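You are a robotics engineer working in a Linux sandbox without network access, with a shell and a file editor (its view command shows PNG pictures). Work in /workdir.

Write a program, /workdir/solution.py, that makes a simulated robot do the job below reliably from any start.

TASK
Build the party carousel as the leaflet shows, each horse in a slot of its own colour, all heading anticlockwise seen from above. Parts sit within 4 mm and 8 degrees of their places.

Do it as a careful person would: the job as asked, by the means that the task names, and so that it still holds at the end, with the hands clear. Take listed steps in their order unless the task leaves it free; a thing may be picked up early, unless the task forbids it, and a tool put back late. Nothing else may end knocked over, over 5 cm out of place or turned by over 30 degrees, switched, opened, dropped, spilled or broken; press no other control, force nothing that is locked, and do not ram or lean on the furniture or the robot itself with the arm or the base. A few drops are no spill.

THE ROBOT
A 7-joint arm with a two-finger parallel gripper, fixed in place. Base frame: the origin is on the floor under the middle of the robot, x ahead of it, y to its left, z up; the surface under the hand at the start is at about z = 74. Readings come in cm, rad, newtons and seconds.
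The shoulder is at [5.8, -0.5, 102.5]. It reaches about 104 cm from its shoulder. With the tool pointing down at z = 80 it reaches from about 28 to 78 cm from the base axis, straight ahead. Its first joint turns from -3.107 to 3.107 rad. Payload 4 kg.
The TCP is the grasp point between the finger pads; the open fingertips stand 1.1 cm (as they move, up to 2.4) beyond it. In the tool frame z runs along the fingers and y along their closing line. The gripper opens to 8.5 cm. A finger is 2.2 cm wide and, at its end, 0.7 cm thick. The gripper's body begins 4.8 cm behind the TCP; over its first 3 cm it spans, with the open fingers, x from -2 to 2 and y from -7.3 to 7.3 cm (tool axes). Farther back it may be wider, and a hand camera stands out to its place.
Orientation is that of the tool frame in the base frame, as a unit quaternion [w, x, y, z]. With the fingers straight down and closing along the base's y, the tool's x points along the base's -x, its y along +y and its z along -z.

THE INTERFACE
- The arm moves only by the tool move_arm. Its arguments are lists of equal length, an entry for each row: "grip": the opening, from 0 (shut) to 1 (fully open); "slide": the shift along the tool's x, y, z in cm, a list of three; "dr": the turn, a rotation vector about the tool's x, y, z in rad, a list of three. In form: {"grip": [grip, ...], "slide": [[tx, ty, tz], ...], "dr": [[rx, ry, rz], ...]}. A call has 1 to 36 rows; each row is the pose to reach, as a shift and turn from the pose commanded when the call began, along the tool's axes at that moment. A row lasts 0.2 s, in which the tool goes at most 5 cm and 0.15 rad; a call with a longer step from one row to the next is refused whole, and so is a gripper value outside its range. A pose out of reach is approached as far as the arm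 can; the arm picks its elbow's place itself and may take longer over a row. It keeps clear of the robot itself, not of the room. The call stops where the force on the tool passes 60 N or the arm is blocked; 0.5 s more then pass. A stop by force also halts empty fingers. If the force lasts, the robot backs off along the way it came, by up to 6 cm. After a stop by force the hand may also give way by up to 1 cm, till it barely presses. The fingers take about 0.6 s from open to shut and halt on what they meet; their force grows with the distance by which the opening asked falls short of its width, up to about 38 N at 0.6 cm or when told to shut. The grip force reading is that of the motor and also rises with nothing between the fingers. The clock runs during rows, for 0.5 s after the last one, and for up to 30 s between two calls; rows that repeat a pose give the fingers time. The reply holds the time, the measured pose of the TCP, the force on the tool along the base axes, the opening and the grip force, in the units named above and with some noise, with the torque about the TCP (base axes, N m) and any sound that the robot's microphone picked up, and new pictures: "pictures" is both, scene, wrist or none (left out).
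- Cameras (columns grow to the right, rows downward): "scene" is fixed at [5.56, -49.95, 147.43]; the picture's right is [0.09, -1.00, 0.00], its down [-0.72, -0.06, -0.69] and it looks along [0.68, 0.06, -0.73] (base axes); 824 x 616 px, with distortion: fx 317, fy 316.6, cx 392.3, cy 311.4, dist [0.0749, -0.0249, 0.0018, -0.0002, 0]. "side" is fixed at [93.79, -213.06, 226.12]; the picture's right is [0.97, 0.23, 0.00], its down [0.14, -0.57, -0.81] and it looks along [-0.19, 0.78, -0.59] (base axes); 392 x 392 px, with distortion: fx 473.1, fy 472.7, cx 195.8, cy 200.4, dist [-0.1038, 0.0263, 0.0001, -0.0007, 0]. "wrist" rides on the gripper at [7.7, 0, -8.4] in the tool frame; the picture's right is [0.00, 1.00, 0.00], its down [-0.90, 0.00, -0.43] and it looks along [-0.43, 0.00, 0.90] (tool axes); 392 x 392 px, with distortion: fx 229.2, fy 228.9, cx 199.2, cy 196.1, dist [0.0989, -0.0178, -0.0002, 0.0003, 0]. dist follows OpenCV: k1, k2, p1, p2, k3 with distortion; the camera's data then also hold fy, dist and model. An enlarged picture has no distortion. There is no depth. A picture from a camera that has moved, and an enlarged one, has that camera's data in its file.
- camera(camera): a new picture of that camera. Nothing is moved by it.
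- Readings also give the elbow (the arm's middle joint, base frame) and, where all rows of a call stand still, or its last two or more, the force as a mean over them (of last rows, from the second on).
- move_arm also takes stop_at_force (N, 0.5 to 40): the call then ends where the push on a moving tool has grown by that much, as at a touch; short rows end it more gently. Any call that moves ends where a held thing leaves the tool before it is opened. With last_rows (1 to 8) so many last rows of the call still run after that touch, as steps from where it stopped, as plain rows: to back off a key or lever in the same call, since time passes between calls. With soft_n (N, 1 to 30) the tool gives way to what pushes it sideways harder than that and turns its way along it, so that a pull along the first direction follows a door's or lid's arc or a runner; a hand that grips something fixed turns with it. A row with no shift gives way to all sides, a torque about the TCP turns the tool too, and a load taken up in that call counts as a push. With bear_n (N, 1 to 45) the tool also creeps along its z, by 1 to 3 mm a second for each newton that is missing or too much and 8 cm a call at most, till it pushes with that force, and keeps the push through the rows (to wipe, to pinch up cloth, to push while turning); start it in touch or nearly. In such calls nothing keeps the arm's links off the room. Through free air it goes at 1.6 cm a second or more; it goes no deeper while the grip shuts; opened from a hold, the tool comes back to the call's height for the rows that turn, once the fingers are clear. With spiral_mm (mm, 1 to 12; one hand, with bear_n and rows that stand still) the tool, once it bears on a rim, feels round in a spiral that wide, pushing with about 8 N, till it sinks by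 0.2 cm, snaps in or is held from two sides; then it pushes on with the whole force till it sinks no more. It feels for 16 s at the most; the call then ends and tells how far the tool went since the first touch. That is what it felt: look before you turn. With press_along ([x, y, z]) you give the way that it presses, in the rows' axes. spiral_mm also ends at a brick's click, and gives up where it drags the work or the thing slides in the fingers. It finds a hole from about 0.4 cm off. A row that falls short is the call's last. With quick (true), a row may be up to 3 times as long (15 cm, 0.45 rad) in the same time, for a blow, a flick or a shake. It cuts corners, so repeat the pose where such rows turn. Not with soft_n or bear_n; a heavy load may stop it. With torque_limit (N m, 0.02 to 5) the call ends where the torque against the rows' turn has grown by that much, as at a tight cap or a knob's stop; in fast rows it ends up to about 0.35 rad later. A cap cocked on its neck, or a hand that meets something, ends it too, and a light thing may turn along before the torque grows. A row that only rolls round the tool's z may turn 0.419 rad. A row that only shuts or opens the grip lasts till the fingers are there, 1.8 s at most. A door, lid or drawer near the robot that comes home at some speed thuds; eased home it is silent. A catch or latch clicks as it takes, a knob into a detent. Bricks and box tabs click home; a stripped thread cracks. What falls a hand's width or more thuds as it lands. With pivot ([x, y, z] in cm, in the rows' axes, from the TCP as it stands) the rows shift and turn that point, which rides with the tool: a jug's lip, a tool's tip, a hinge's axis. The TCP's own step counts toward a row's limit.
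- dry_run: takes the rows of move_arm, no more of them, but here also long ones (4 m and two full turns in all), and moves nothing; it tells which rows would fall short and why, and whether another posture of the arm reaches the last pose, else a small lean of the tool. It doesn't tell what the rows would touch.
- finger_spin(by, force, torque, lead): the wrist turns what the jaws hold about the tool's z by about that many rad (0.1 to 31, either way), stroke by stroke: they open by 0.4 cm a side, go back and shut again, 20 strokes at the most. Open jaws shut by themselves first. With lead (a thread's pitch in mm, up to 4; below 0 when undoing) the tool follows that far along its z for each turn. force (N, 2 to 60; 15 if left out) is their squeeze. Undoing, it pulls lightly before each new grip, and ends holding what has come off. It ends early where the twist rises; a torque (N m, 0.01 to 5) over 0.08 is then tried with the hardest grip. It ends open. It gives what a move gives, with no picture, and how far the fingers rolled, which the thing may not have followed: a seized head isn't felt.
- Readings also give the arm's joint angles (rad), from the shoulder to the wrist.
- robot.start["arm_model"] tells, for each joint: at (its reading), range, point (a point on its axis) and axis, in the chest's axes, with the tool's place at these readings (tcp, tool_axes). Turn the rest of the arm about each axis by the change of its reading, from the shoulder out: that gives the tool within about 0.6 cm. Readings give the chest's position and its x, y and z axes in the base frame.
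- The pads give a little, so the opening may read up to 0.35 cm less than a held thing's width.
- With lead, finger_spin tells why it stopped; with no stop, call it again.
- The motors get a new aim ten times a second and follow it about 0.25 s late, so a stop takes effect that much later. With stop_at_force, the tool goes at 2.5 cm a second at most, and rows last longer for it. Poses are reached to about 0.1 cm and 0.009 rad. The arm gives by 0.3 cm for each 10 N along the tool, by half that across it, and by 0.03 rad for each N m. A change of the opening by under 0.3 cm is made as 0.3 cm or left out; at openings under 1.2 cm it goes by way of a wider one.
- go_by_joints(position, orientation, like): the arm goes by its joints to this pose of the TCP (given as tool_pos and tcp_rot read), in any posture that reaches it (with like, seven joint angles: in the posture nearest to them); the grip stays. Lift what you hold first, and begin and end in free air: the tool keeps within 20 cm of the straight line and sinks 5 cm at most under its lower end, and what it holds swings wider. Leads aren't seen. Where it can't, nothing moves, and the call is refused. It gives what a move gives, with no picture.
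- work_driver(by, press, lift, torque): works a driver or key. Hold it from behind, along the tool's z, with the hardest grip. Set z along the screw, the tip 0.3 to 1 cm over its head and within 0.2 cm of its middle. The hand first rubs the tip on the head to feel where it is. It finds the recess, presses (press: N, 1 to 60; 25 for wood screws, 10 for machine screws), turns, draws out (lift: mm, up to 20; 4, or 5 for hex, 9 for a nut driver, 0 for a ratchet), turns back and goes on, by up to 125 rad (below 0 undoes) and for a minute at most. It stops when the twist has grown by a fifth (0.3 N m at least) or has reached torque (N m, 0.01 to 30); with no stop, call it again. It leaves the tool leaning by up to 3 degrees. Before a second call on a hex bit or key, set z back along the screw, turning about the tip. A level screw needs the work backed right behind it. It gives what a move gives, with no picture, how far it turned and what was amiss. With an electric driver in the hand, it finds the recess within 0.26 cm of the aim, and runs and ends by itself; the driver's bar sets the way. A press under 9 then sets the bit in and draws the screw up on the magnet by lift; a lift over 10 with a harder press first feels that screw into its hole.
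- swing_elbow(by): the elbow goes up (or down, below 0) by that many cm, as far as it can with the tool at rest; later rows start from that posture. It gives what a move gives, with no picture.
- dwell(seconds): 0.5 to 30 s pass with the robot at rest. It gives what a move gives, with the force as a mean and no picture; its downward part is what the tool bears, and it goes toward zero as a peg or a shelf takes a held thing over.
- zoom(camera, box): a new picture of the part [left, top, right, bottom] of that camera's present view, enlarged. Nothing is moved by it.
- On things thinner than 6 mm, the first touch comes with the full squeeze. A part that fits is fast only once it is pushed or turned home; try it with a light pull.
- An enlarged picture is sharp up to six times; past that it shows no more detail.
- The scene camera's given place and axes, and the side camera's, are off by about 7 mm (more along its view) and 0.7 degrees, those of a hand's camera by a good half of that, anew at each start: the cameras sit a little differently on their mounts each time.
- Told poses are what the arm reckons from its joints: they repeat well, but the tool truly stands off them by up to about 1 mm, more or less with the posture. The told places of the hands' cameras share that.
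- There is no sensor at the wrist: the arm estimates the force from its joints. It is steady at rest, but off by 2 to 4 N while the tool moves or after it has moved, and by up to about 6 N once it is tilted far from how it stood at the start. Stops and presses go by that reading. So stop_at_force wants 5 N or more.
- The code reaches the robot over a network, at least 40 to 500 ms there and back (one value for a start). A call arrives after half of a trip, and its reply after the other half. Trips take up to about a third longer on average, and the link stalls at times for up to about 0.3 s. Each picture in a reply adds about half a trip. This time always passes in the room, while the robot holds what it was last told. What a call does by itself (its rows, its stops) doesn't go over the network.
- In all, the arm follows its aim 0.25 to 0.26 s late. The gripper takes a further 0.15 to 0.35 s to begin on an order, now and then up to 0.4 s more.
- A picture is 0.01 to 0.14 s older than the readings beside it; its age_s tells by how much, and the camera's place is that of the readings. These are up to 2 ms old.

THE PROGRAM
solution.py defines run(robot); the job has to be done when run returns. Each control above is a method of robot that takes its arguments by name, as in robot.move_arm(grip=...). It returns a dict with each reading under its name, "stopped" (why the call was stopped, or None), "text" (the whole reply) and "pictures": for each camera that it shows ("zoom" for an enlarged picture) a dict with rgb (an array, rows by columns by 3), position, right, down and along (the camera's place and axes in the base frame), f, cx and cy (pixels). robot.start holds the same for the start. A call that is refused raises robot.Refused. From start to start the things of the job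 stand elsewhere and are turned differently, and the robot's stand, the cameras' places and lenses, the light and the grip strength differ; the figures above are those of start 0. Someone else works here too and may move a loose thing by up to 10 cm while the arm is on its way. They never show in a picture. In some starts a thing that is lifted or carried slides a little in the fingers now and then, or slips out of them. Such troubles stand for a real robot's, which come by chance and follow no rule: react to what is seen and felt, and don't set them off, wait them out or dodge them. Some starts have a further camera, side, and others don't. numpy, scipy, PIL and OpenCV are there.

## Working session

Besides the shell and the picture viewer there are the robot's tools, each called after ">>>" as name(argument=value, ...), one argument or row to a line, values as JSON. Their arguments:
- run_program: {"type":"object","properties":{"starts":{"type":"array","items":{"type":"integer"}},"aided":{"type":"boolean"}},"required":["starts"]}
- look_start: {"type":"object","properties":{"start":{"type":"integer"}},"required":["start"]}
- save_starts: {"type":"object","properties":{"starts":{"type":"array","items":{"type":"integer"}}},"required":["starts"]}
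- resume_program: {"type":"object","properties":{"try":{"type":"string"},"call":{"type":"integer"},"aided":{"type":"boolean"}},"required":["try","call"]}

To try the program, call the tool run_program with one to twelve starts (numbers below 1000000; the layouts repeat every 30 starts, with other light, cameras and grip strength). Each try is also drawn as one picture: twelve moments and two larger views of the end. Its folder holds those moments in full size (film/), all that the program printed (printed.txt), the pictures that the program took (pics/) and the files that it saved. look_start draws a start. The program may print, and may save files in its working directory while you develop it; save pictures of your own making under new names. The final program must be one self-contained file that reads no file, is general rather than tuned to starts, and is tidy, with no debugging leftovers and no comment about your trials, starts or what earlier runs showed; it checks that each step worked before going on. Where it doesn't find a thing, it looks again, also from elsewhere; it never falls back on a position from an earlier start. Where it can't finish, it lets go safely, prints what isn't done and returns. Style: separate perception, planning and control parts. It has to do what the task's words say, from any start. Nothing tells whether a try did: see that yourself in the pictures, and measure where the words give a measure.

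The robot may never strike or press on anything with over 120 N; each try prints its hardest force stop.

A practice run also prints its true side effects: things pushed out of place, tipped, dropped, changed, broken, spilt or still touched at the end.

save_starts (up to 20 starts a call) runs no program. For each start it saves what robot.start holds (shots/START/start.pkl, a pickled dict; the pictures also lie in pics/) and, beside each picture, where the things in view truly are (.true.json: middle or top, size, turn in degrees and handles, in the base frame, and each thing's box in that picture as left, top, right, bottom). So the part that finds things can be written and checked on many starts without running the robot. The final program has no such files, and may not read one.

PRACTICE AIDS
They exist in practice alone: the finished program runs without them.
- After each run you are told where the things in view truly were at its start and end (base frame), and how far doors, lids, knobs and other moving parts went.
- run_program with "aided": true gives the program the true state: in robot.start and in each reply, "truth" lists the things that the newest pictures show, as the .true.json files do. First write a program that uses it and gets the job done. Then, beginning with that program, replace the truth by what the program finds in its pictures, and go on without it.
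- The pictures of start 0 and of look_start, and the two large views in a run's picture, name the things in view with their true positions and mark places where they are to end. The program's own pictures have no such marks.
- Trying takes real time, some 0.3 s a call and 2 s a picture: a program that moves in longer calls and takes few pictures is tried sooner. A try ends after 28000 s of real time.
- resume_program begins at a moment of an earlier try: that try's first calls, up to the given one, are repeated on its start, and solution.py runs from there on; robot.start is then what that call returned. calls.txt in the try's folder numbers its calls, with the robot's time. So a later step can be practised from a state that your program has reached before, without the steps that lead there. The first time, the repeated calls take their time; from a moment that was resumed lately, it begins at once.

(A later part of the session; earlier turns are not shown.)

```bash
cd /workdir && cat dev/p6_planner.py
```

```text
# =============================================================================
# Planning: grasps, places and routes clear of all that is known
# =============================================================================

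BACK_OFF = 7.0    # how far behind a grasp, along the fingers, the hand stops to look
HOVER = 2.5       # how far above the mouth of its seat a part stops to be looked at
ROOMY = 2.5       # a clearance that needs no improving
SPREADS = {1.8: 0.0, 1.1: 0.6, 0.6: 1.5}    # by how much the fingers open beyond a part, and the cost of it
NO_LOAD = np.zeros((0, 4))

# tool: the tool's pose in the part's frame. opening: that of the fingers as they come and go.
Grasp = namedtuple("Grasp", "tool hold opening cost")


class Goal:
    """Where a part is to go: onto a support and that deep into it, or else onto the table.

    options: its possible poses in the support's frame, each with how much less it is liked.
    rough: whether it is only to be got out of an awkward place, by any pinch.
    """

    def __init__(self, options, support=None, depth=0.0, rough=False):
        self.options, self.support, self.depth, self.rough = options, support, depth, rough

    def place(self, option):
        return option if self.support is None else self.support.pose @ option


def backed_off(pose, distance=BACK_OFF):
    return pose @ frame((0, 0, -distance))


def tilt_of(tool):
    return np.pi - lean_of(tool)


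@functools.cache
def pad_settings(hold, lowest, tilt, least):
    """Tool poses at a tilt with the pads on a hold and their lowest corner at a height, the firmest first."""
    rotation = upright_tool(0) @ turn([0, tilt, 0])
    face = np.array([(x, 0, z) for x in np.linspace(-0.5, 0.5, 5) * hold.breadth
                     for z in np.linspace(hold.low, hold.high, 25)])
    settings = []
    for side in np.linspace(-2.4, 2.4, 49):
        tip = np.array([side, 0, lowest + 1.1 * abs(np.sin(tilt))])
        x, _, z = ((face - tip) @ rotation).T
        inside = np.clip(np.minimum(1.1 - np.abs(x), np.minimum(-z, 3.6 + z)), 0, 0.8)
        firmness = np.sqrt(inside / 0.8).mean() * (hold.high - hold.low) * (1 - 0.01 * abs(side))
        if firmness > least:
            settings.append((firmness, backed_off(frame(tip, rotation), fingertip(hold.width))))
    return sorted(settings, key=lambda setting: -setting[0])


def grasps(kind, pose, upright_after):
    """The ways to take a part as it rests, the best first."""
    lying = lean_of(pose) > 0.5
    options = []
    for hold in kind.holds:
        closings, heights, tilts = hold.closings, [hold.low], np.arange(-8, 9) * np.pi / 24
        least = 0.3 if closings is None else 0.09 if lying else 0.15
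        if lying:
            level = np.arctan2(pose[2, 1], pose[2, 0]) + QUARTER
            closings = closings or [level + half + lean for half in (0, np.pi) for lean in (0, -0.2, 0.2, -0.4, 0.4)]
            heights = np.arange(hold.low - (0 if upright_after and not hold.breadth else 1.0), hold.high - 0.7, 0.5)
            tilts = np.arange(-13, 14) * np.pi / (24 if upright_after else 18)
        for closing, tilt in itertools.product(closings or np.arange(24) * np.pi / 12, tilts):
            about = frame(yaw=closing - QUARTER)
            attitude = pose @ about @ frame(rotation=upright_tool(0) @ turn([0, tilt, 0]))
            if abs(attitude[2, 1]) > 0.72 or tilt_of(attitude) > 1.1:
                continue
            cost = (hold.cost + tilt_of(attitude) + (abs(tilt) if upright_after else tilt_of(attitude))
                    + 2 * abs(attitude[2, 1]))
            tips = oblong(1.1, hold.width / 2 + 1, fingertip(hold.width))
            for lowest in heights:
                for firmness, tool in pad_settings(hold, lowest, tilt, least):
                    if apply(pose @ about @ tool, tips)[:, 2].min() > TABLE_TOP + 0.12:
                        weakness = min(0.5 / firmness, 1.3 + 0.1 / firmness)
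                        options += [Grasp(about @ tool, hold, hold.width + spread, cost + extra + weakness)
                                    for spread, extra in SPREADS.items()]
                        break
    return sorted(options, key=lambda grasp: grasp.cost)


def pinches(kind, pose):
    """The ways to get some hold of a part, however it rests, the best first."""
    options = []
    for pinch, side, levelling in itertools.product(kind.pinches, (1, -1), (0, 0.3)):
        line, middle = side * pose[:3, :3] @ pinch.line, apply(pose, pinch.middle)
        askew = np.clip(np.arcsin(0.999 * line[2]), -levelling, levelling)
        closing = turn(unit(np.cross(UP, line)) * askew) @ line
        if abs(closing[2]) > 0.85 or (levelling and abs(askew) < 0.02):
            continue
        down = unit(closing * closing[2] - UP)
        for swing, slide in itertools.product(np.arange(-4, 5) / 4, (0, -0.6, 0.6, -1.1, 1.1)):
            along = turn(closing * swing) @ down
            touch = (frame(middle, np.c_[np.cross(closing, along), closing, along])
                     @ frame((slide, 0, abs(line @ along) * pinch.width / 2 - fingertip(pinch.width))))
            tips = apply(touch, oblong(1.1, pinch.width / 2 + 1, fingertip(pinch.width)))
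            most = (tips[:, 2].min() - TABLE_TOP - 0.12) / -along[2]
            for depth in np.unique(np.minimum([0, 0.15, 0.5, 1.0], most)) if most > 0.03 and along[2] < -0.45 else ():
                cost = tilt_of(touch) + abs(closing[2]) + abs(askew) + 0.3 / (depth + 0.1) + 0.5 * abs(slide)
                options += [Grasp(inverse(pose) @ backed_off(touch, -depth), pinch, pinch.width + spread, cost + extra)
                            for spread, extra in SPREADS.items() if pinch.width + spread <= WIDEST]
    return sorted(options, key=lambda grasp: grasp.cost)


def own_cost(kind, grasp):
    """What speaks against a grasp because the hand comes near the rest of the part."""
    skin = apply(inverse(grasp.tool), kind.skin)
    between = grasp.hold.width / 2 + (0.2 if isinstance(grasp.hold, Pinch) else 0.06)
    jutting = skin[(np.abs(skin[:, 1]) > between) | (skin[:, 2] < -2.5)]
    balls = np.concatenate([moved_beads(frame((0, 0, -back)), hand_beads(grasp.opening)) for back in (0, 1.5, 3)]
                           + [hand_beads(grasp.hold.width)])
    clearance = Obstacles([jutting]).clearance(balls)
    return np.inf if clearance < 0.1 else 0.1 / (clearance + 0.2) * (kind is FLAG)


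def seat_goal(kind, support, *seats):
    """The goal of a part in any of some seats. Canopy and flag are best turned as the leaflet draws them."""
    options = []
    for seat in seats:
        turns, dislike = seat.turns or 24, 0.0
        if kind.turns and not seat.turns:
            drawn, dislike = max(kind.turns, 2), 3.0
            offset = yaw_of(support.root.pose) - yaw_of(support.pose)
            options += [(seat.pose @ frame(yaw=offset + k * 2 * np.pi / drawn), 0.0) for k in range(drawn)]
        options += [(seat.pose @ frame(yaw=k * 2 * np.pi / turns), dislike) for k in range(turns)]
    return Goal(options, support, seats[0].depth)


def on_table(places):
    """A list with the goal of a part at any of some places, if there are any."""
    return [Goal([(place, 0.0) for place in places])] if places else []


class Obstacles:
    """The surfaces of some things, for asking how far balls stay from them."""

    def __init__(self, points):
        self.tree = cKDTree(np.concatenate([*points, [[0, 0, -1e3]]]), balanced_tree=False, compact_nodes=False)

    def clearance(self, balls):
        least = ROOMY
        for group, bound in ((balls[balls[:, 3] <= 1], 1), (balls[balls[:, 3] > 1], 5.5)):
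            distances = self.tree.query(group[:, :3], distance_upper_bound=bound + ROOMY)[0]
            least = (distances - group[:, 3]).min(initial=least)
        return least


class Planner:
    """Chooses grasps and routes among the things that are known, leaving out the one being handled."""

    def __init__(self, kinematics, tabletop, handled=None):
        self.kinematics, self.tabletop = kinematics, tabletop
        self.things = [thing for thing in tabletop.things if thing is not handled]
        self.obstacles = Obstacles([thing.skin for thing in self.things])
        self.neighbours = functools.cache(
            lambda support: Obstacles([thing.skin for thing in self.things if thing is not support]))
        corners = tabletop.edge.points[tabletop.edge.vertices]
        self.fence = ConvexHull(np.concatenate([corners, (circle(25, 0, 8) + kinematics.shoulder)[:, :2]]))

    def headroom(self, balls, give=0.0):
        """How far balls stay above the table and, with some give, off the walls that may stand round it."""
        return (np.minimum(balls[:, 2] - TABLE_TOP, 6 + give - beyond(self.fence, balls)) - balls[:, 3]).min()

    def balls(self, poses, opening, load=NO_LOAD):
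        return np.concatenate([part for pose in poses
                               for part in (self.kinematics.links(pose, opening), moved_beads(pose, load))])

    def room(self, poses, opening, load=NO_LOAD, give=0.0):
        """The least clearance of the robot and its load at some tool poses."""
        balls = self.balls(poses, opening, load)
        return min(self.obstacles.clearance(balls), self.headroom(balls, give))

    def hand_cost(self, tool, grasp, support, lift, allowance, leeway=0.0):
        """What speaks against having the hand here, coming and going both along its fingers and upward.

        With leeway, the hand may stop that much short, and the joints may go a little past their bounds.
        """
        tool = shifted(tool, UP * leeway)
        poses = [tool, backed_off(tool, 3), backed_off(tool), *[shifted(tool, UP * lift * k / 3) for k in (1, 2, 3)]]
        slack = min(self.kinematics.slack(pose) for pose in (poses[0], poses[2], poses[5])) + leeway / 4
        cost = 3 * max(0.3 - slack, 0)
        hand = moved_beads(tool, hand_beads(grasp.opening))
        if slack < 0 or cost >= allowance or self.obstacles.clearance(hand) < 0.12:
            return np.inf
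        balls = np.concatenate([self.balls(poses, grasp.opening), moved_beads(tool, hand_beads(grasp.hold.width))])
        if self.headroom(balls) < 0.08 or self.obstacles.clearance(balls) < 0.12:
            return np.inf
        neighbours = self.neighbours(support)
        cost += 4 * (neighbours.clearance(moved_beads(tool, throat_beads(grasp.opening))) < 0)
        return cost + 0.3 / (neighbours.clearance(balls) + 0.1) - 0.3 / (ROOMY + 0.1)

    def roll_cost(self, start, end):
        return 0.04 * abs(self.kinematics.stance(start)[3] - self.kinematics.stance(end)[3])

    def choose_place(self, grasp, start, goal, allowance=np.inf, leeway=0.0):
        """The best of a goal's options for a held part, with its cost; or None."""
        best, tools = None, [goal.place(option) @ grasp.tool for option, _ in goal.options]
        costs = [dislike + self.roll_cost(start, tool) for tool, (_, dislike) in zip(tools, goal.options)]
        for k in np.argsort(costs):
            if costs[k] >= allowance:
                break
            cost = costs[k] + self.hand_cost(tools[k], grasp, goal.support, goal.depth + HOVER,
                                             allowance - costs[k], leeway)
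            if cost < allowance:
                best, allowance = (goal.options[k][0], cost), cost - 0.05
        return best

    def choose_grasp(self, thing, start, goal):
        """The best grasp that serves to take a thing and to bring it to its goal, or None."""
        best, allowance = None, 9.0
        upright = lean_of(goal.options[0][0]) < 0.5
        for grasp in pinches(thing.kind, thing.pose) if goal.rough else grasps(thing.kind, thing.pose, upright):
            if grasp.cost >= allowance:
                break
            tool = thing.pose @ grasp.tool
            cost = grasp.cost + self.roll_cost(start, tool) + sum(gap(tool, other)[1] < 0.6 for other in thing.shunned)
            cost += self.hand_cost(tool, grasp, thing.support, 4, allowance - cost)
            cost += own_cost(thing.kind, grasp) if cost < allowance else 0
            place = self.choose_place(grasp, tool, goal, allowance - cost) if cost < allowance else None
            if place:
                best, allowance = grasp, cost + place[1] - 0.03
        return best

    def parking(self, thing, pose):
        """Poses on free stretches of the table, in easy reach, in which a thing rests as it does in a pose."""
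        spots = self.tabletop.spots(2, thing.kind.mesh.radius + 3)
        distances = np.linalg.norm((spots - self.kinematics.shoulder)[:, :2], axis=1)
        room = cKDTree(np.concatenate([other.skin[:, :2] for other in self.things])).query(spots[:, :2])[0]
        room -= thing.kind.mesh.radius
        costs = (np.maximum(0.2 * np.abs(distances - 52), distances - 60) - np.minimum(room, 9)
                 + 0.05 * np.linalg.norm(spots - thing.middle, axis=1)
                 + 0.4 * np.maximum(beyond(self.fence, spots), -20)
                 + np.maximum(beyond(self.tabletop.edge, spots), -15))
        costs[(room < 1.5) | (distances > 70) | (distances < 33)] = np.inf
        rest = max(thing.kind.rests, key=lambda rest: rest[2, :3] @ pose[2, :3])
        places = []
        while len(places) < 24 and np.isfinite(costs).any():
            spot = spots[costs.argmin()]
            places += [frame(spot, yaw=k * np.pi / 4) @ rest for k in range(8)]
            costs[np.linalg.norm(spots - spot, axis=1) < 12] = np.inf
        return places

    def stabling(self, thing):
        """A list with the goal of a horse in the rack, if there is a stall for it."""
        for rack in self.tabletop.of_kind(RACK) if thing.kind in HORSES.values() else ():
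            free = [stall for stall in STALLS
                    if all(gap(other.pose, rack.pose @ stall.pose)[0] > 1 for other in self.things)]
            if free:
                return [seat_goal(thing.kind, rack, *free)]
        return []

    def detours(self, thing, start, goal):
        """Goals from which a part that can't go straight to its own could be taken there, the best first."""
        stalls = [] if thing.support else self.stabling(thing)
        standing = on_table(self.parking(thing, np.eye(4))) if lean_of(thing.pose) > 0.5 else []
        places = self.parking(thing, thing.pose)
        yield from stalls
        for onward in (goal, *stalls, *standing):
            if onward in standing:
                yield onward
            for first in range(0, len(places), 8):
                yield from on_table([place for place in places[first:first + 8]
                                     if self.choose_grasp(Thing(thing.kind, place), start, onward)])
        yield from self.dump(thing)

    def dump(self, thing):
        """A list with the goal of a part that is only to be let go just above some free stretch of the table."""
        places, options = self.parking(thing, thing.pose), []
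        for k, place in enumerate(places):
            unturned = frame(rotation=turn(UP * k * np.pi / 4) @ thing.pose[:3, :3])
            lowest = apply(unturned, thing.kind.skin)[:, 2].min()
            foot = apply(unturned, thing.kind.mesh.centre) * [1, 1, 0] + UP * lowest
            spot = apply(place, thing.kind.mesh.centre) * [1, 1, 0] + UP * TABLE_TOP
            options += [(shifted(place, UP), 0.0), (shifted(unturned, spot - foot + UP), 1.5)]
        return [Goal(options, rough=True)] if options else []

    def refuges(self, thing, pose):
        """Goals at which a held part, taken from a pose, can be got rid of."""
        return self.stabling(thing) + on_table(self.parking(thing, pose))

    def showings(self, grasp, start, view):
        """Tool poses over the table that turn a held part's underside to a fixed camera, the best first."""
        eye, options = view.pose[:3, 3], []
        for bearing, distance, height in itertools.product(np.arange(-1.2, 1.3, 0.3), (36, 46, 56, 66), (18, 26, 34)):
            foot = self.kinematics.shoulder * [1, 1, 0] + turn(UP * bearing) @ [distance, 0, TABLE_TOP + height]
            if beyond(self.fence, foot[None])[0] > -6 or not view.shows(view.project(foot), 40):
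                continue
            sight = unit(eye - foot)
            for slant, side in itertools.product((0.5, 0.8), (-0.6, 0, 0.6)):
                down = turn(UP * side) @ turn(unit(np.cross(UP, sight)) * slant) @ sight
                across = unit(np.cross(UP, down))
                for roll in np.arange(12) * np.pi / 6:
                    tool = frame(foot, np.c_[across, np.cross(across, down), -down] @ turn(UP * roll)) @ grasp.tool
                    slack = self.kinematics.slack(tool)
                    if slack > 0.06:
                        options.append((tilt_of(tool) + 1.5 * np.arccos(down @ sight) + 0.01 * gap(start, tool)[0]
                                        + 0.02 * np.linalg.norm(eye - foot) + 0.2 / slack, tool))
        chosen = []
        for _, tool in sorted(options, key=lambda option: option[0]):
            if all(gap(tool, other)[0] > 7 for other in chosen) and self.room([tool], grasp.opening) >= ROOMY:
                chosen.append(tool)
                yield tool

    def route(self, start, end, opening, load=NO_LOAD, floor=TABLE_TOP):
        """Legs from one tool pose to another: up, across and down, as low as is safe. None if there is no way."""
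        kinematics = self.kinematics
        off_walls = self.headroom(self.balls([start, end], opening, load) + [0, 0, 100, 0])

        def room(poses):
            return self.room(poses, opening, load, give=max(ROOMY + 0.5 - off_walls, 0))

        def passable(poses):
            angles = np.array([kinematics.posture(pose) for pose in poses])
            return (min(map(kinematics.slack, poses[1:])) > min(kinematics.slack(start), 0) - 0.1
                    and np.abs(np.diff(angles[:, [4, 6]], axis=0)).max() < 0.9)

        rising, sinking = room([start]), room([end])
        direct = kinematics.sweep(start, end)
        if len(direct) < 4 and room(direct) > min(rising, sinking) - 0.2 and passable(direct):
            return [direct]
        heights = np.arange(max(start[2, 3], end[2, 3], floor), TABLE_TOP + 55, 3)
        for leaning, height in itertools.product((0.0, 0.5), heights):
            first, last = (kinematics.within_reach(shifted(pose, UP * (height - pose[2, 3])), leaning)
                           for pose in (start, end))
            up, across, down = (kinematics.sweep(*ends) for ends in ((start, first), (first, last), (last, end)))
            if not passable(across):
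                across = kinematics.swing(first, last)
            if (all(map(passable, (up, across, down))) and room(across) > ROOMY - 0.1
                    and room(up) > min(rising, 0.5 * rising, 1) - 0.1
                    and room(down) > min(sinking, 0.5 * sinking, 1) - 0.1):
                return [leg for leg in (up, across, down) if max(gap(leg[0], leg[-1])) > 0.005] or [direct]
        return None
```

```bash
cd /workdir && cat dev/p0_head.py dev/p2_shapes.py dev/p5_arm.py; cat runs/027_start301/printed.txt; ls runs/027_start301 runs/027_start301/film
```

```text
"""Builds the party carousel in the order of its leaflet.

Lengths are in cm, angles in rad, forces in N. A pose is a 4 x 4 matrix in the
robot's base frame unless its name says otherwise. The sections of the file:
geometry, the shapes of the parts, perception, planning, control and the job.
"""
import contextlib
import functools
import itertools
from collections import namedtuple

import cv2
import numpy as np
from scipy.ndimage import gaussian_filter
from scipy.spatial import ConvexHull, cKDTree
from scipy.spatial.transform import Rotation



# =============================================================================
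# Shapes: the parts, the fixtures and the hand
# =============================================================================

TABLE_TOP = 74.0
TABLE, CREAM, GOLD, WOOD, RED, PINK, GREEN, BLUE, DARK, MOTLEY, ANY = range(11)
QUARTER = np.pi / 2

# Where the fingers may take a part: its width there, the stretch of its axis, how much less this
# hold is liked and, where it has flats, their breadth and the directions of closing.
Hold = namedtuple("Hold", "width low high cost breadth closings", defaults=(0.0, 0.0, None))

# Two spots by which a fallen part can be shifted: their distance, their middle and the line through them.
Pinch = namedtuple("Pinch", "width middle line")

# Where a part goes on another: its pose there, into how many equal turns a full one divides
# (0 where it is round) and how deep it goes in.
Seat = namedtuple("Seat", "pose turns depth")


class Kind:
    """A sort of thing. Its frame stands in the middle of its foot.

    turns: how often it looks the same in a full turn, 0 if always. core: the height and radius of
    a level disc inside it. grain: the size of its coarse features. lying: its other ways to rest.
    """

    def __init__(self, name, solids, turns, core, grain, holds=(), lying=(), pinches=()):
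        self.name, self.mesh, self.turns = name, Mesh(*solids), turns
        self.core, self.grain, self.holds, self.pinches = core, grain, holds, pinches
        self.rests = [np.eye(4)]
        for rotation in lying:
            offset = rotation @ UP * core[0]
            self.rests.append(frame((-offset[0], -offset[1], -(self.skin @ rotation[2]).min()), rotation))

    def skin(self):
        return self.mesh.skin(max(0.3, self.grain / 2))


def on_side(roll=0.0, droop=0.0):
    """A thing laid down with its top toward x, rolled about its own axis."""
    return turn([0, QUARTER + droop, 0]) @ turn(UP * roll)


def round_pinches(width, *heights):
    return [Pinch(width, UP * z, line) for z in heights for line in circle(1, 0, 24)[:12]]


def stripes(count):
    return np.where(np.arange(4 * count) // 4 % 2, CREAM, RED)


def socket(outer, inner, low, high, colour):
    (outer_x, outer_y), (inner_x, inner_y) = outer, inner
    return stack([(outer_x, outer_y, low), (outer_x, outer_y, high), (inner_x + 0.115, inner_y + 0.115, high),
                  (inner_x, inner_y, high - 0.2), (inner_x, inner_y, low)], colour)


SLOTS = [Seat(frame(yaw=k * np.pi / 3) @ frame((7.4, 0, 1.8), yaw=QUARTER), 1, 1.2) for k in range(6)]
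SLOT_COLOURS = [PINK, BLUE, GREEN] * 2
RINGS = [Seat(frame(yaw=(k + 0.5) * QUARTER) @ frame((6.4, 0, 0.5)), 0, 0.7) for k in range(4)]
STALLS = [Seat(frame((x, y, 1.0)), 2, 1.4) for x in (-9, 0, 9) for y in (-3.2, 3.2)]
COLUMN_SEAT = Seat(frame((0, 0, 1.9)), 4, 1.6)
DECK_SEAT = Seat(frame((0, 0, 9.95)), 4, 4.05)
POST_SEAT = Seat(frame((0, 0, 11.85)), 4, 2.15)
CANOPY_SEAT = Seat(frame((0, 0, 4.25)), 0, 1.5)
FLAG_SEAT = Seat(frame((0, 0, 3.2)), 0, 1.2)

BASE = Kind("base", [
    lathe([(10.52, 1.0), (10.52, 1.2), (10.5, 1.57), (10.33, 1.8), (0, 1.8)], [[GOLD]] + 3 * [[CREAM]], 96),
    socket((1.84, 1.84), (1.04, 1.04), 1.8, 3.5, GOLD),
    *[placed(socket((1.243, 0.835), (0.74, 0.335), 0, 1.19, colour), slot.pose)
      for slot, colour in zip(SLOTS, SLOT_COLOURS)]], 2, (1.7, 9.5), 0.7)

DECK = Kind("deck", [
    loft([circle(0, 0, 96), circle(9.85, 0, 96), circle(9.85, 0.5, 96), circle(9.72, 0.5, 96), circle(2, 0.5, 96),
          circle(2, 1.9, 96), oblong(1.04, 1.04, 1.9, 96), oblong(1.04, 1.04, 0, 96)],
         [[CREAM], [GOLD], [GOLD], [CREAM], [GOLD], [GOLD], [GOLD]]),
    *[placed(lathe([(2.1, 0), (2.1, 0.7), (1.88, 0.7), (1.785, 0.54), (1.785, 0)], GOLD), ring.pose)
      for ring in RINGS]], 4, (0.4, 9.0), 0.5, [Hold(4.0, 0.7, 1.9)])

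COLUMN = Kind("column", [
    block(1, 1, 0, 1.6, WOOD), lathe([(0, 1.6), (1.8, 1.6), (1.8, 9.95), (0, 9.95)], stripes(8)),
    stack([(1, 1, 9.95), (1, 1, 13.62), (0.8, 0.8, 14), (0, 0, 14)], WOOD)], 4, (6, 1.2), 0.4,
    [Hold(2.0, 10.6, 13.6, 0, 2.0, (0, QUARTER, np.pi, -QUARTER)), Hold(3.6, 6.2, 9.9, 0.4), Hold(3.6, 1.9, 6.2, 1.0)],
    [on_side(k * QUARTER / 3) for k in range(3)], round_pinches(3.6, 3, 6, 9))

HORSE_OUTLINE = [
    (-2.95, 4.18), (-2.45, 3.86), (-2.32, 4.86), (-2.14, 4.98), (-2.13, 4.45), (-1.74, 3.85), (-1.75, 2.84),
    (-1.27, 2.84), (-1.13, 3.67), (-0.78, 4.02), (0.86, 4.02), (0.85, 2.92), (1.33, 2.93), (1.56, 4.02),
    (2.26, 3.97), (2.44, 3.34), (2.86, 3.45), (2.75, 4.43), (1.83, 4.76), (2.12, 5.99), (2.71, 5.74), (2.96, 6.06),
    (2.35, 6.9), (1.95, 7.21), (1.72, 7.62), (1.36, 6.8), (0.57, 5.65), (-0.82, 5.65), (-2.35, 5.72), (-2.85, 5.2)]

HORSE_PINCHES = [
    *[Pinch(width, (x, 0, z), (1, 0, 0)) for width, x, z in ((1.4, 0, 0.8), (5.8, -0.05, 4), (0.74, 0, 8.4))],
    *[Pinch(width, (x, 0, z), UP) for width, x, z in ((2.87, -1.6, 4.27), (4.7, 1.5, 5.27))],
    *[Pinch(0.6, (x, 0, z), (0, 1, 0)) for x, z in ((0, 0.8), (0, 8.4), (-2.3, 5.1), (2, 6.5), (2, 4.2), (0, 4.5))]]

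HORSES = {colour: Kind(name + " horse", [
    plate(HORSE_OUTLINE, 0.3, colour), block(0.7, 0.3, 0, 1.78, GOLD), block(0.37, 0.3, 1.78, 4.03, GOLD),
    block(0.37, 0.3, 5.66, 9.22, GOLD), placed(block(0.72, 0.32, 4.83, 5.67, CREAM), frame((-0.14, 0, 0)))],
    1, (4.6, 0), 0.3, [Hold(0.74, 7.85, 9.2, 0, 0.6, (0, np.pi)), Hold(0.6, 7.3, 9.2, 0.8, 0.7, (QUARTER, -QUARTER))],
    [on_side(QUARTER), on_side(-QUARTER)], HORSE_PINCHES)
    for colour, name in ((PINK, "pink"), (BLUE, "blue"), (GREEN, "green"))}

JAR = Kind("jar", [
    lathe([(0, 0), (1.56, 0), (1.69, 0.13), (1.69, 3.26), (1.7, 4.07), (1.55, 4.17), (0, 4.2)],
          3 * [[MOTLEY]] + 3 * [[GOLD]])], 0, (2.1, 1.1), 0.4, [Hold(3.39, 1.3, 4.1)], [on_side()],
    [*round_pinches(3.39, 1, 2.1, 3.2), Pinch(4.2, UP * 2.1, UP)])

POST = Kind("post", [
    lathe([(0, 0), (1.8, 0), (1.8, 5.4), (1.71, 5.5), (0.6, 5.5), (0.6, 6.68), (0.45, 6.9), (0, 6.9)],
          4 * [[GOLD]] + 3 * [[WOOD]])], 0, (2.8, 1.2), 0.4, [Hold(3.6, 2.2, 5.4)], [on_side()],
    [*round_pinches(3.6, 1, 2.8, 4.5), Pinch(6.9, UP * 3.45, UP)])

CANOPY = Kind("canopy", [
    lathe([(0, 0), (6.9, 0), (6.9, 0.58), (1.6, 2.93)], stripes(16), 64),
    lathe([(1.6, 2.93), (1.6, 4.39), (0.78, 4.39), (0.635, 4.17), (0.635, 3), (0, 3)], GOLD, 64)],
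    8, (0.5, 6.0), 0.5, [Hold(3.2, 3.1, 4.39)])

FLAG = Kind("flag", [
    lathe([(0, 0), (0.48, 0), (0.58, 0.2), (0.58, 1.19), (0.9, 1.19), (0.9, 2.6), (0.25, 2.6), (0.25, 6), (0, 6)],
          GOLD),
    plate([(0.2, 4.3), (2.71, 5.1), (0.2, 5.9)], 0.105, GOLD)], 1, (1.9, 0.3), 0.3, [Hold(1.8, 1.42, 2.6)],
    [on_side(roll) for roll in (1.3, -1.3)], [*round_pinches(1.8, 1.9), Pinch(6.0, UP * 3, UP)])

RACK = Kind("rack", [block(13, 5.5, 0, 1, WOOD), *[
    placed(socket((1.17, 0.76), (0.76, 0.34), 0, 1.4, WOOD), stall.pose) for stall in STALLS]], 2, (0.9, 4.5), 0.9)

HOLDER = Kind("holder", [
    block(6.47, 2.97, 0, 0.78, WOOD), placed(socket((1.6, 1.6), (1.06, 1.06), 0.78, 2.2, WOOD), frame((-3.5, 0, 0))),
    placed(lathe([(1.2, 0.78), (1.2, 2), (0.72, 2), (0.72, 0.78)], WOOD), frame((3.5, 0, 0)))], 1, (0.7, 2.3), 0.5)

LEAFLET = Kind("leaflet", [
    plate([(-7.4, 0), (11.9, 0), (11.9, 0.2), (-7, 0.2), (7.7, 27.8), (7.5, 27.8)], 21.1, CREAM)], 1, (14, 0), 2.0)

# The leaflet's steps: a part, what it goes on and where.
STEPS = [(COLUMN, BASE, COLUMN_SEAT),
         *[(HORSES[colour], BASE, slot) for slot, colour in zip(SLOTS, SLOT_COLOURS)],
         (DECK, COLUMN, DECK_SEAT),
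         *[(JAR, DECK, ring) for ring in RINGS[::2] + RINGS[1::2]],
         (POST, COLUMN, POST_SEAT), (CANOPY, POST, CANOPY_SEAT), (FLAG, CANOPY, FLAG_SEAT)]

WIDEST = 8.5


def fingertip(opening):
    """How far the fingertips stand beyond the TCP."""
    return np.sqrt(5.68 ** 2 - (opening / 2 - 0.54) ** 2) - 3.2


def beads(start, end, radius):
    """A rod as a string of balls, each a row of x, y, z and radius."""
    count = int(np.linalg.norm(np.subtract(end, start)) / max(radius, 0.4)) + 2
    return np.c_[np.linspace(start, end, count), np.full(count, radius)]


def moved_beads(pose, balls):
    return np.c_[apply(pose, balls[:, :3]), balls[:, 3]]


@functools.cache
def hand_beads(opening):
    """The fingers, the gripper's body, the camera and the wrist, in the tool frame."""
    tip, pad = fingertip(opening), opening / 2
    knuckle = np.interp(opening, [0, 4, WIDEST], [5.5, 6.1, 6.3]), np.interp(opening, [0, WIDEST], [-6.3, -8.7])
    rods = [((-1.05, pad + y, tip - 0.05), (1.05, pad + y, tip - 0.05), 0.05) for y in (0.05, 0.65)]
    rods += [((x, pad + 0.36, tip - 0.36), (x, pad + 0.36, tip - 3.7), 0.36) for x in (-0.75, 0, 0.75)]
    for side in (-1, 1):
        rods += [((0.55 * side, pad + 0.65, tip - 1.6), (0.55 * side, pad + 0.9, tip - 3.5), 0.6),
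                 ((0.6 * side, pad + 1.0, tip - 3.5), (0.6 * side, pad + 2.4, tip - 5.1), 0.8),
                 ((0.6 * side, pad + 2.5, tip - 5.1), (0.6 * side, *knuckle), 0.9),
                 ((1.2 * side, pad + 0.8, tip - 4.5), (1.2 * side, 1.3, -7.7), 0.8)]
    rods += [((0, *knuckle), (0, 1.5, -8.3), 1.4), ((0, 2.2, -8.4), (0, 0, -8.4), 2.1),
             ((5, 2.5, -16), (5, 0, -16), 2.8)]
    half = np.concatenate([beads(*rod) for rod in rods])
    middle = [beads((0, 0, -12), (0, 0, -31), 4.6), beads((4, 0, -12), (8.4, 0, -10.4), 2.0),
              beads((-4.2, 0, -10), (-4.2, 0, -12), 2.5)]
    return np.concatenate([half, half * [1, -1, 1, 1], *middle])


@functools.cache
def throat_beads(opening):
    """The space between the fingers, in the tool frame."""
    return np.concatenate([beads((0, -opening / 2, z), (0, opening / 2, z), 0.9)
                           for z in np.arange(fingertip(opening) - 0.9, -5, -1)])


# =============================================================================
# Planning: what the arm reaches and the ways it takes
# =============================================================================

UPPER_ARM, FOREARM, WRIST_TO_TCP = 42.1, 31.4, 30.95
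JOINT_BOUNDS = np.array([[-2.9, 2.9], [-2.0, 2.0], [-1, 1], [0.3, 2.42], [-2.7, 2.7], [0.2, 1.95], [-2.85, 2.85]])


def upright_tool(heading):
    """The tool pointing down, its camera looking toward the heading."""
    return turn(UP * heading) @ np.diag([-1.0, 1.0, -1.0])


class Kinematics:
    """The arm with its elbow straight above the line from shoulder to wrist."""

    def __init__(self, start):
        chest = frame(start["chest position"], np.transpose(start["chest axes"]))
        first, second = apply(chest, start["arm_model"]["point"][:2])
        self.shoulder = np.array([first[0], first[1], second[2]])

    def bearing(self, point):
        return np.arctan2(point[1] - self.shoulder[1], point[0] - self.shoulder[0])

    def posture(self, pose):
        """The joint angles for a tool pose; a wrist out of reach gives a straight elbow."""
        wrist = pose[:3, 3] - WRIST_TO_TCP * pose[:3, 2]
        span = np.linalg.norm(wrist - self.shoulder)
        elbow = np.arccos(np.clip((span ** 2 - UPPER_ARM ** 2 - FOREARM ** 2) / (2 * UPPER_ARM * FOREARM), -1, 1))
        lean = (np.arccos((wrist - self.shoulder)[2] / span)
                - np.arctan2(FOREARM * np.sin(elbow), UPPER_ARM + FOREARM * np.cos(elbow)))
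        bearing = self.bearing(wrist)
        hand = (turn(UP * bearing) @ turn([0, lean + elbow, 0])).T @ pose[:3, :3]
        return np.array([bearing, lean, 0, elbow, -np.arctan2(hand[1, 2], hand[0, 2]),
                         np.arccos(np.clip(hand[2, 2], -1, 1)), np.arctan2(hand[2, 1], hand[2, 0])])

    def slack(self, pose):
        """How far the joints stay from their bounds at a pose; below zero it is out of reach."""
        angles = self.posture(pose)
        return min((angles - JOINT_BOUNDS[:, 0]).min(), (JOINT_BOUNDS[:, 1] - angles).min())

    def elbow(self, pose):
        bearing, lean = self.posture(pose)[:2]
        return self.shoulder + turn(UP * bearing) @ turn([0, lean, 0]) @ UP * UPPER_ARM

    def stance(self, pose):
        """A tool pose as bearing, distance, height, roll and the three terms of its tilt."""
        point = pose[:3, 3]
        bearing, heading = self.bearing(point), np.arctan2(-pose[0, 1], pose[1, 1])
        return np.array([bearing, np.hypot(*(point - self.shoulder)[:2]), point[2], (heading - bearing) % (2 * np.pi),
                         *turn_vector(upright_tool(heading).T @ pose[:3, :3])])

    def pose_at(self, stance):
        bearing, distance, height, roll = stance[:4]
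        x, y = self.shoulder[:2] + distance * np.array([np.cos(bearing), np.sin(bearing)])
        return frame((x, y, height), upright_tool(bearing + roll) @ turn(stance[4:]))

    def within_reach(self, pose, leaning=0.0):
        """The pose, drawn toward the middle of the arm's range as far as need be.

        One that lies too far out is first leant outward, by up to that angle.
        """
        outward = turn(UP * self.bearing(pose[:3, 3]))[:, 0]
        for _ in range(100):
            elbow = self.posture(pose)[3]
            if JOINT_BOUNDS[3, 0] + 0.1 < elbow < JOINT_BOUNDS[3, 1] - 0.02:
                break
            if elbow < 1.5 and leaning > 0:
                pose, leaning = frame(pose[:3, 3], turn(np.cross(outward, UP) * 0.04) @ pose[:3, :3]), leaning - 0.04
            else:
                pose = shifted(pose, outward * (0.5 if elbow > 1.5 else -0.5))
        return pose

    def sweep(self, start, end):
        """Poses from start to end, round the shoulder and never through the last joint's stop."""
        first, last = self.stance(start), self.stance(end)
        change = np.abs(last - first)
        count = int(max(gap(start, end)[0] / 3, change[[0, *range(3, 7)]].max() / 0.15)) + 2
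        return [self.pose_at(stance) for stance in np.linspace(first, last, count)]

    def pose_of(self, angles):
        bearing, lean, _, elbow, twist, bend, roll = angles
        upper, fore = (turn(UP * bearing) @ turn([0, angle, 0]) for angle in (lean, lean + elbow))
        hand = fore @ turn(-UP * twist) @ turn([0, bend, 0]) @ turn(UP * (np.pi - roll))
        return frame(self.shoulder + (UPPER_ARM * upper + FOREARM * fore + WRIST_TO_TCP * hand) @ UP, hand)

    def swing(self, start, end):
        """Poses from start to end with all joints turning evenly."""
        first, last = self.posture(start), self.posture(end)
        count = int(np.abs(last - first).max() / 0.08) + 2
        return [self.pose_of(angles) for angles in np.linspace(first, last, count)]

    def links(self, pose, opening, elbow=None):
        """The hand and the arm as balls."""
        elbow = self.elbow(pose) if elbow is None else elbow
        wrist = pose[:3, 3] - WRIST_TO_TCP * pose[:3, 2]
        return np.concatenate([moved_beads(pose, hand_beads(round(opening, 1))), beads(wrist, elbow, 5.0),
                               beads(elbow, self.shoulder, 5.5)])


def blend(start, end, share):
    rotation = start[:3, :3] @ turn(share * turn_vector(start[:3, :3].T @ end[:3, :3]))
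    return frame(start[:3, 3] + share * (end[:3, 3] - start[:3, 3]), rotation)


def paced(poses, step, swing=0.125):
    """One pose for each row of a move along the poses, gathering and losing speed gently."""
    lengths = [max(distance / step, angle / swing, 1e-6) for distance, angle in map(gap, poses, poses[1:])]
    marks = np.cumsum([0, *lengths])
    for count in itertools.count(1):
        speeds = np.minimum(np.minimum(np.arange(1, count + 1), np.arange(count, 0, -1)) / 2.5, 1)
        if speeds.sum() >= marks[-1]:
            break
    places = np.interp(np.cumsum(speeds) / speeds.sum() * marks[-1], marks, np.arange(len(poses)))
    legs = np.minimum(places.astype(int), len(poses) - 2)
    return [blend(poses[leg], poses[leg + 1], place - leg) for leg, place in zip(legs, places)]
Setback: the pink horse slipped out of the fingers.
Setback: the pink horse first had to be put where it can be taken.
Setback: the pink horse first had to be put where it can be taken.
Setback: the fingers did not close properly on the jar.
Setback: the flag slipped out of the fingers.
The carousel is built.
runs/027_start301:
calls.txt
film
film.png
pics
printed.txt
solution.py

runs/027_start301/film:
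00_0s.png
01_71s.png
02_107s.png
03_164s.png
04_245s.png
05_357s.png
06_472s.png
07_588s.png
08_671s.png
09_789s.png
10_829s.png
11_935s.png
```

```bash
cd /workdir && cat tmp/inject.py tmp/harness.py tmp/dev_solution.py tmp/ed.py; sed -n 1,140p dev/p4_finding.py
```

```text
"""practice only: makes a carried part fall, to exercise the recovery"""
import harness,lib,os,time
from lib import *
rng=np.random.default_rng([os.getpid(),int(time.time()*1e3)%100000])
ARMED=[None]
def install(proxy_cls=harness.Proxy):
    def move_arm(s,**kw):
        raw=s.__getattr__('move_arm'); n=len(kw['grip'])
        if ARMED[0] is None or n<6: return raw(**kw)
        k=int(np.clip(ARMED[0]*n,2,n-4)); ARMED[0]=None
        w=s.last['opening']; m=min(k+4,n)
        kw=dict(grip=[0.0]*k+[min((w+0.7)/8.5,1)]*(m-k),slide=kw['slide'][:m],dr=kw['dr'][:m])
        raw(**kw); z=[[0,0,0]]*3
        r=dict(raw(grip=[0.0]*3,slide=z,dr=z)); r['stopped']='the held thing left the tool'
        harness.note('INJECT',None,k,n); return r
    proxy_cls.move_arm=move_arm
def dropping(chance,stop_after=None,span=(0.1,0.7)):
    """chance: kind name fragment -> probability of one drop in its step"""
    def main(robot):
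        install(); tried=set(); hover=Builder.hover
        def armed(B,goal):
            step=B.open_steps()[0]
            if step not in tried:
                tried.add(step)
                if rng.random()<max([p for n,p in chance.items() if n in B.held.kind.name],default=0): ARMED[0]=rng.uniform(*span)
            try: return hover(B,goal)
            finally: ARMED[0]=None
        Builder.hover=armed
        if stop_after: del STEPS[stop_after:]
        lib.run(robot)
    return main
"""dev harness: logs calls, prints notes"""
import sys,pickle,time,traceback; sys.path.insert(0,'/workdir/tmp')
import lib
from lib import *
np.set_printoptions(precision=2,suppress=True,linewidth=200)
class Proxy:
    def __init__(s,robot,logf):
        s._r=robot; s.start=robot.start; s.Refused=robot.Refused; s._f=logf; s.n=0; s.last=robot.start; s.truth={}
        pickle.dump(('start',{},robot.start),logf)
    def __getattr__(s,name):
        def call(**kw):
            r=getattr(s._r,name)(**kw); s.n+=1
            pickle.dump((name,kw,r),s._f); s._f.flush()
            if 'tool_pos' in r: s.last=r
            if r.get('stopped'): note('STOP',None,str(r['stopped'])[:90],np.array(r['force']))
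            return r
        return call
ROBOT=None; OUT=None
def fmt(x):
    if isinstance(x,Guess): return '<%.2f n%d %s>'%(x.agreement,x.count,(x.amounts@x.freedoms*[1,1,1,57.3,57.3,57.3]).round(2) if len(x.amounts) else '')
    if isinstance(x,np.ndarray) and x.shape==(4,4): return '%s%s'%(x[:3,3].round(2),(turn_vector(x[:3,:3])*57.3).round(1))
    if isinstance(x,(float,np.floating)): return '%.2f'%x
    return str(x)
def note(tag,thing,*a):
    OUT.write(' '.join(['#%d t%.0f c%.0f'%(ROBOT.n,ROBOT.last['t'],time.process_time()),tag,thing.kind.name if thing else '']+[fmt(x) for x in a])+'\n'); OUT.flush()
lib.NOTE=note
def go(robot,main=None):
    global ROBOT,OUT
    OUT=open('notes.txt','w'); ROBOT=Proxy(robot,open('log.pkl','wb'))
    lib.print=lambda *a:(note('PRINT',None,*a),print(*a))
    try: (main or lib.run)(ROBOT)
    except Exception: note('EXC',None,traceback.format_exc()); print(traceback.format_exc()[-700:])
def dump_state(B,tag):
    from replay import snap
    S=snap(B); S['handled']=[t.handled for t in B.tabletop.things]; S['fitted']={k:(B.tabletop.things.index(t) if t in B.tabletop.things else None) for k,t in B.fitted.items()}
    pickle.dump(S,open('state_%d_%s.pkl'%(S['n'],tag),'wb'))
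_advance=Builder.advance
def advance(B):
    try: return _advance(B)
    except Setback: dump_state(B,'setback'); raise
Builder.advance=advance
import sys; sys.path.insert(0,'/workdir/tmp')
import harness
def run(robot): harness.go(robot)
def edit(p,*pairs):
    p='/workdir/dev/'+p; s=open(p).read()
    for a,b in pairs:
        if isinstance(a,tuple):
            i=s.index(a[0]); j=s.index(a[1],i) if a[1] else len(s); s=s[:i]+b+s[j:]
        else:
            assert s.count(a)==1,(p,a,s.count(a)); s=s.replace(a,b)
    open(p,'w').write(s)


# =============================================================================
# Perception: finding things and keeping track of them
# =============================================================================

class Thing:
    """Something on the table. One that sits in a seat has a support and moves along with it.

    clarity and extent: how well, and with how many edge points, it has shown in the scene camera
    where it stands now. shunned: the tool poses at which it could not be taken there. handled:
    whether the fingers have been at it, so that it may have come to rest anyhow.
    """

    def __init__(self, kind, pose, support=None, handled=False):
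        self.kind, self.pose, self.support, self.handled = kind, pose, support, handled
        self.clarity, self.extent, self.shunned = 0.0, 0, []

    @property
    def root(self):
        return self.support.root if self.support else self

    @property
    def body(self):
        return self.kind.mesh, self.pose

    @property
    def middle(self):
        return apply(self.pose, self.kind.mesh.centre)

    @property
    def skin(self):
        return apply(self.pose, self.kind.skin)


def best_views(views, point, count):
    """The views that show a point, the finest first."""
    showing = [view for view in views if view.shows(view.project(point), 8) and not view.blocked(point[None])[0]]
    return sorted(showing, key=lambda view: view.pixel_size(point))[:count]


def unexplained(view, things):
    """Which pixels show neither a known thing nor the dark of the robot."""
    mask = (view.colours[..., DARK] < 0.5).astype(np.uint8)
    for thing in things:
        pixels = view.project(apply(thing.pose, thing.kind.skin[::3]))
        pixels = pixels[view.shows(pixels, -60)]
        if len(pixels):
            cv2.fillConvexPoly(mask, cv2.convexHull(np.rint(pixels).astype(np.int32)), 0)
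    return mask


def colour_share(views, masks, spots, offsets, colours):
    """For each spot: how much the points at these offsets from it have one of the colours, within the masks."""
    total, count = np.zeros(len(spots)), np.zeros(len(spots))
    for view, mask in zip(views, masks):
        pixels = view.project(spots[:, None] + offsets)
        seen = view.shows(pixels) * mask[view.index(pixels)]
        total = total + (view.colours[view.index(pixels)][..., colours].max(-1) * seen).sum(1)
        count = count + seen.sum(1)
    return total / np.maximum(count + 0.1 * len(offsets), len(offsets))


def outline_score(views, kind, pose, shifts, others):
    """For each shift of a pose: how well the colours beside its edges suit the pictures."""
    total, count = np.zeros(len(shifts)), 0
    for view in views:
        line = outline(view, kind.mesh, pose, others, 110, kind.grain)
        points, across, left, right = (values[line.left != line.right] for values in line)
        suits = 1
        for side, own, opposite in ((-1, left, right), (1, right, left)):
            index = view.index(view.project(apply(pose, points + side * across) + shifts[:, None]))
            suits = suits * np.where(own == ANY, 1 - view.colours[(*index, opposite)], view.colours[(*index, own)])
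        total, count = total + suits.sum(1), count + len(points)
    return total / max(count, 25)


def grid(low, high, step):
    """Spots on the table's level, in rows and columns."""
    x, y = np.meshgrid(np.arange(low[0], high[0], step), np.arange(low[1], high[1], step))
    return np.stack([x, y, np.full_like(x, TABLE_TOP)], -1)


def beyond(hull, points):
    """How far points lie outside a convex outline on the table; below zero inside."""
    return (points[:, :2] @ hull.equations[:, :2].T + hull.equations[:, 2]).max(1)


def likely_poses(views, kind, rest, spots, things, most, faced=None):
    """Poses at some of the spots at which a thing of this kind may rest, each with its score.

    faced: a point that the thing is known not to turn its back on.
    """
    upright = lean_of(rest) < 0.1
    core = apply(rest, UP * kind.core[0])
    colours = np.unique(kind.mesh.colours)
    masks = [unexplained(view, things) for view in views]
    spots = spots[colour_share(views, masks, spots, core[None], colours) > 0.4]
    probes = np.r_[core + circle(kind.core[1], 0, 8) * (1 if upright else 0.5), [0.5 * core, core]]
    spots = spots[colour_share(views, masks, spots, probes, colours) > 0.55]
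    sweep = np.linalg.norm(apply(rest, kind.skin)[:, :2], axis=1).max()
    promise = (sum(np.sqrt(colour_share(views, masks, spots, probes, [colour])) for colour in colours)
               + colour_share(views, masks, spots, circle(sweep + 1.5, 0, 12), [TABLE]))
    turns = kind.turns if upright else 1
    yaws = np.arange(0, 2 * np.pi / turns, 1.5 * kind.grain / sweep) if turns else [0.0]
    others, found = [thing.body for thing in things], []
    while len(spots) and len(found) < most:
        spot = spots[promise.argmax()]
        near = np.linalg.norm(spots - spot, axis=1) < 5 * kind.grain + 2
        chosen = best_views(views, spot + core, 3)
        poses = [frame(spot, yaw=yaw) @ rest for yaw in yaws]
        poses = [pose for pose in poses if faced is None or pose[:3, 0] @ (spot - faced) >= 0]
        scores = np.array([outline_score(chosen, kind, pose, spots[near] - spot, others) for pose in poses])
        best, shift = np.unravel_index(scores.argmax(), scores.shape)
        found.append((scores.max(), shifted(poses[best], spots[near][shift] - spot)))
        spots, promise = spots[~near], promise[~near]
    return found


def refined(views, kind, pose, others, shift, spin, mounts=()):
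    """Fits a thing that rests at about this pose, give or take the shift and the spin.

    It takes more than one view to tell how high and how slanted a thing lies.
    """
    if lean_of(pose) < 0.1:
        freedoms = spreads((shift, shift, 0.01), 0.02 * (kind in HORSES.values()), spin * (kind.turns > 0))
        guess = Guess(kind.mesh, pose, freedoms, pose[:3, 3])
    elif len(views) > 1:
        guess = Guess(kind.mesh, pose, spreads((shift, shift, 0.15), 0.15, spin))
    else:
        rolling = [[0, 0, 0, *0.15 * pose[:3, 2]]] * (kind is COLUMN)
        guess = Guess(kind.mesh, pose, [*spreads((shift, shift, 0), 0, spin), *rolling])
    fit(views, [guess], others, np.geomspace(1.5 * shift, 0.05, 3 + int(shift > 0.3) + int(shift > 0.9)), mounts)
    return guess


def settled(kind, pose):
    """A fitted pose, made exact if the thing seems simply to stand or lie on the table."""
    up = pose[2, :3]
    levels = [rest[2, :3] for rest in kind.rests] if kind.turns == 1 else [UP, unit(up * [1, 1, 0])]
```

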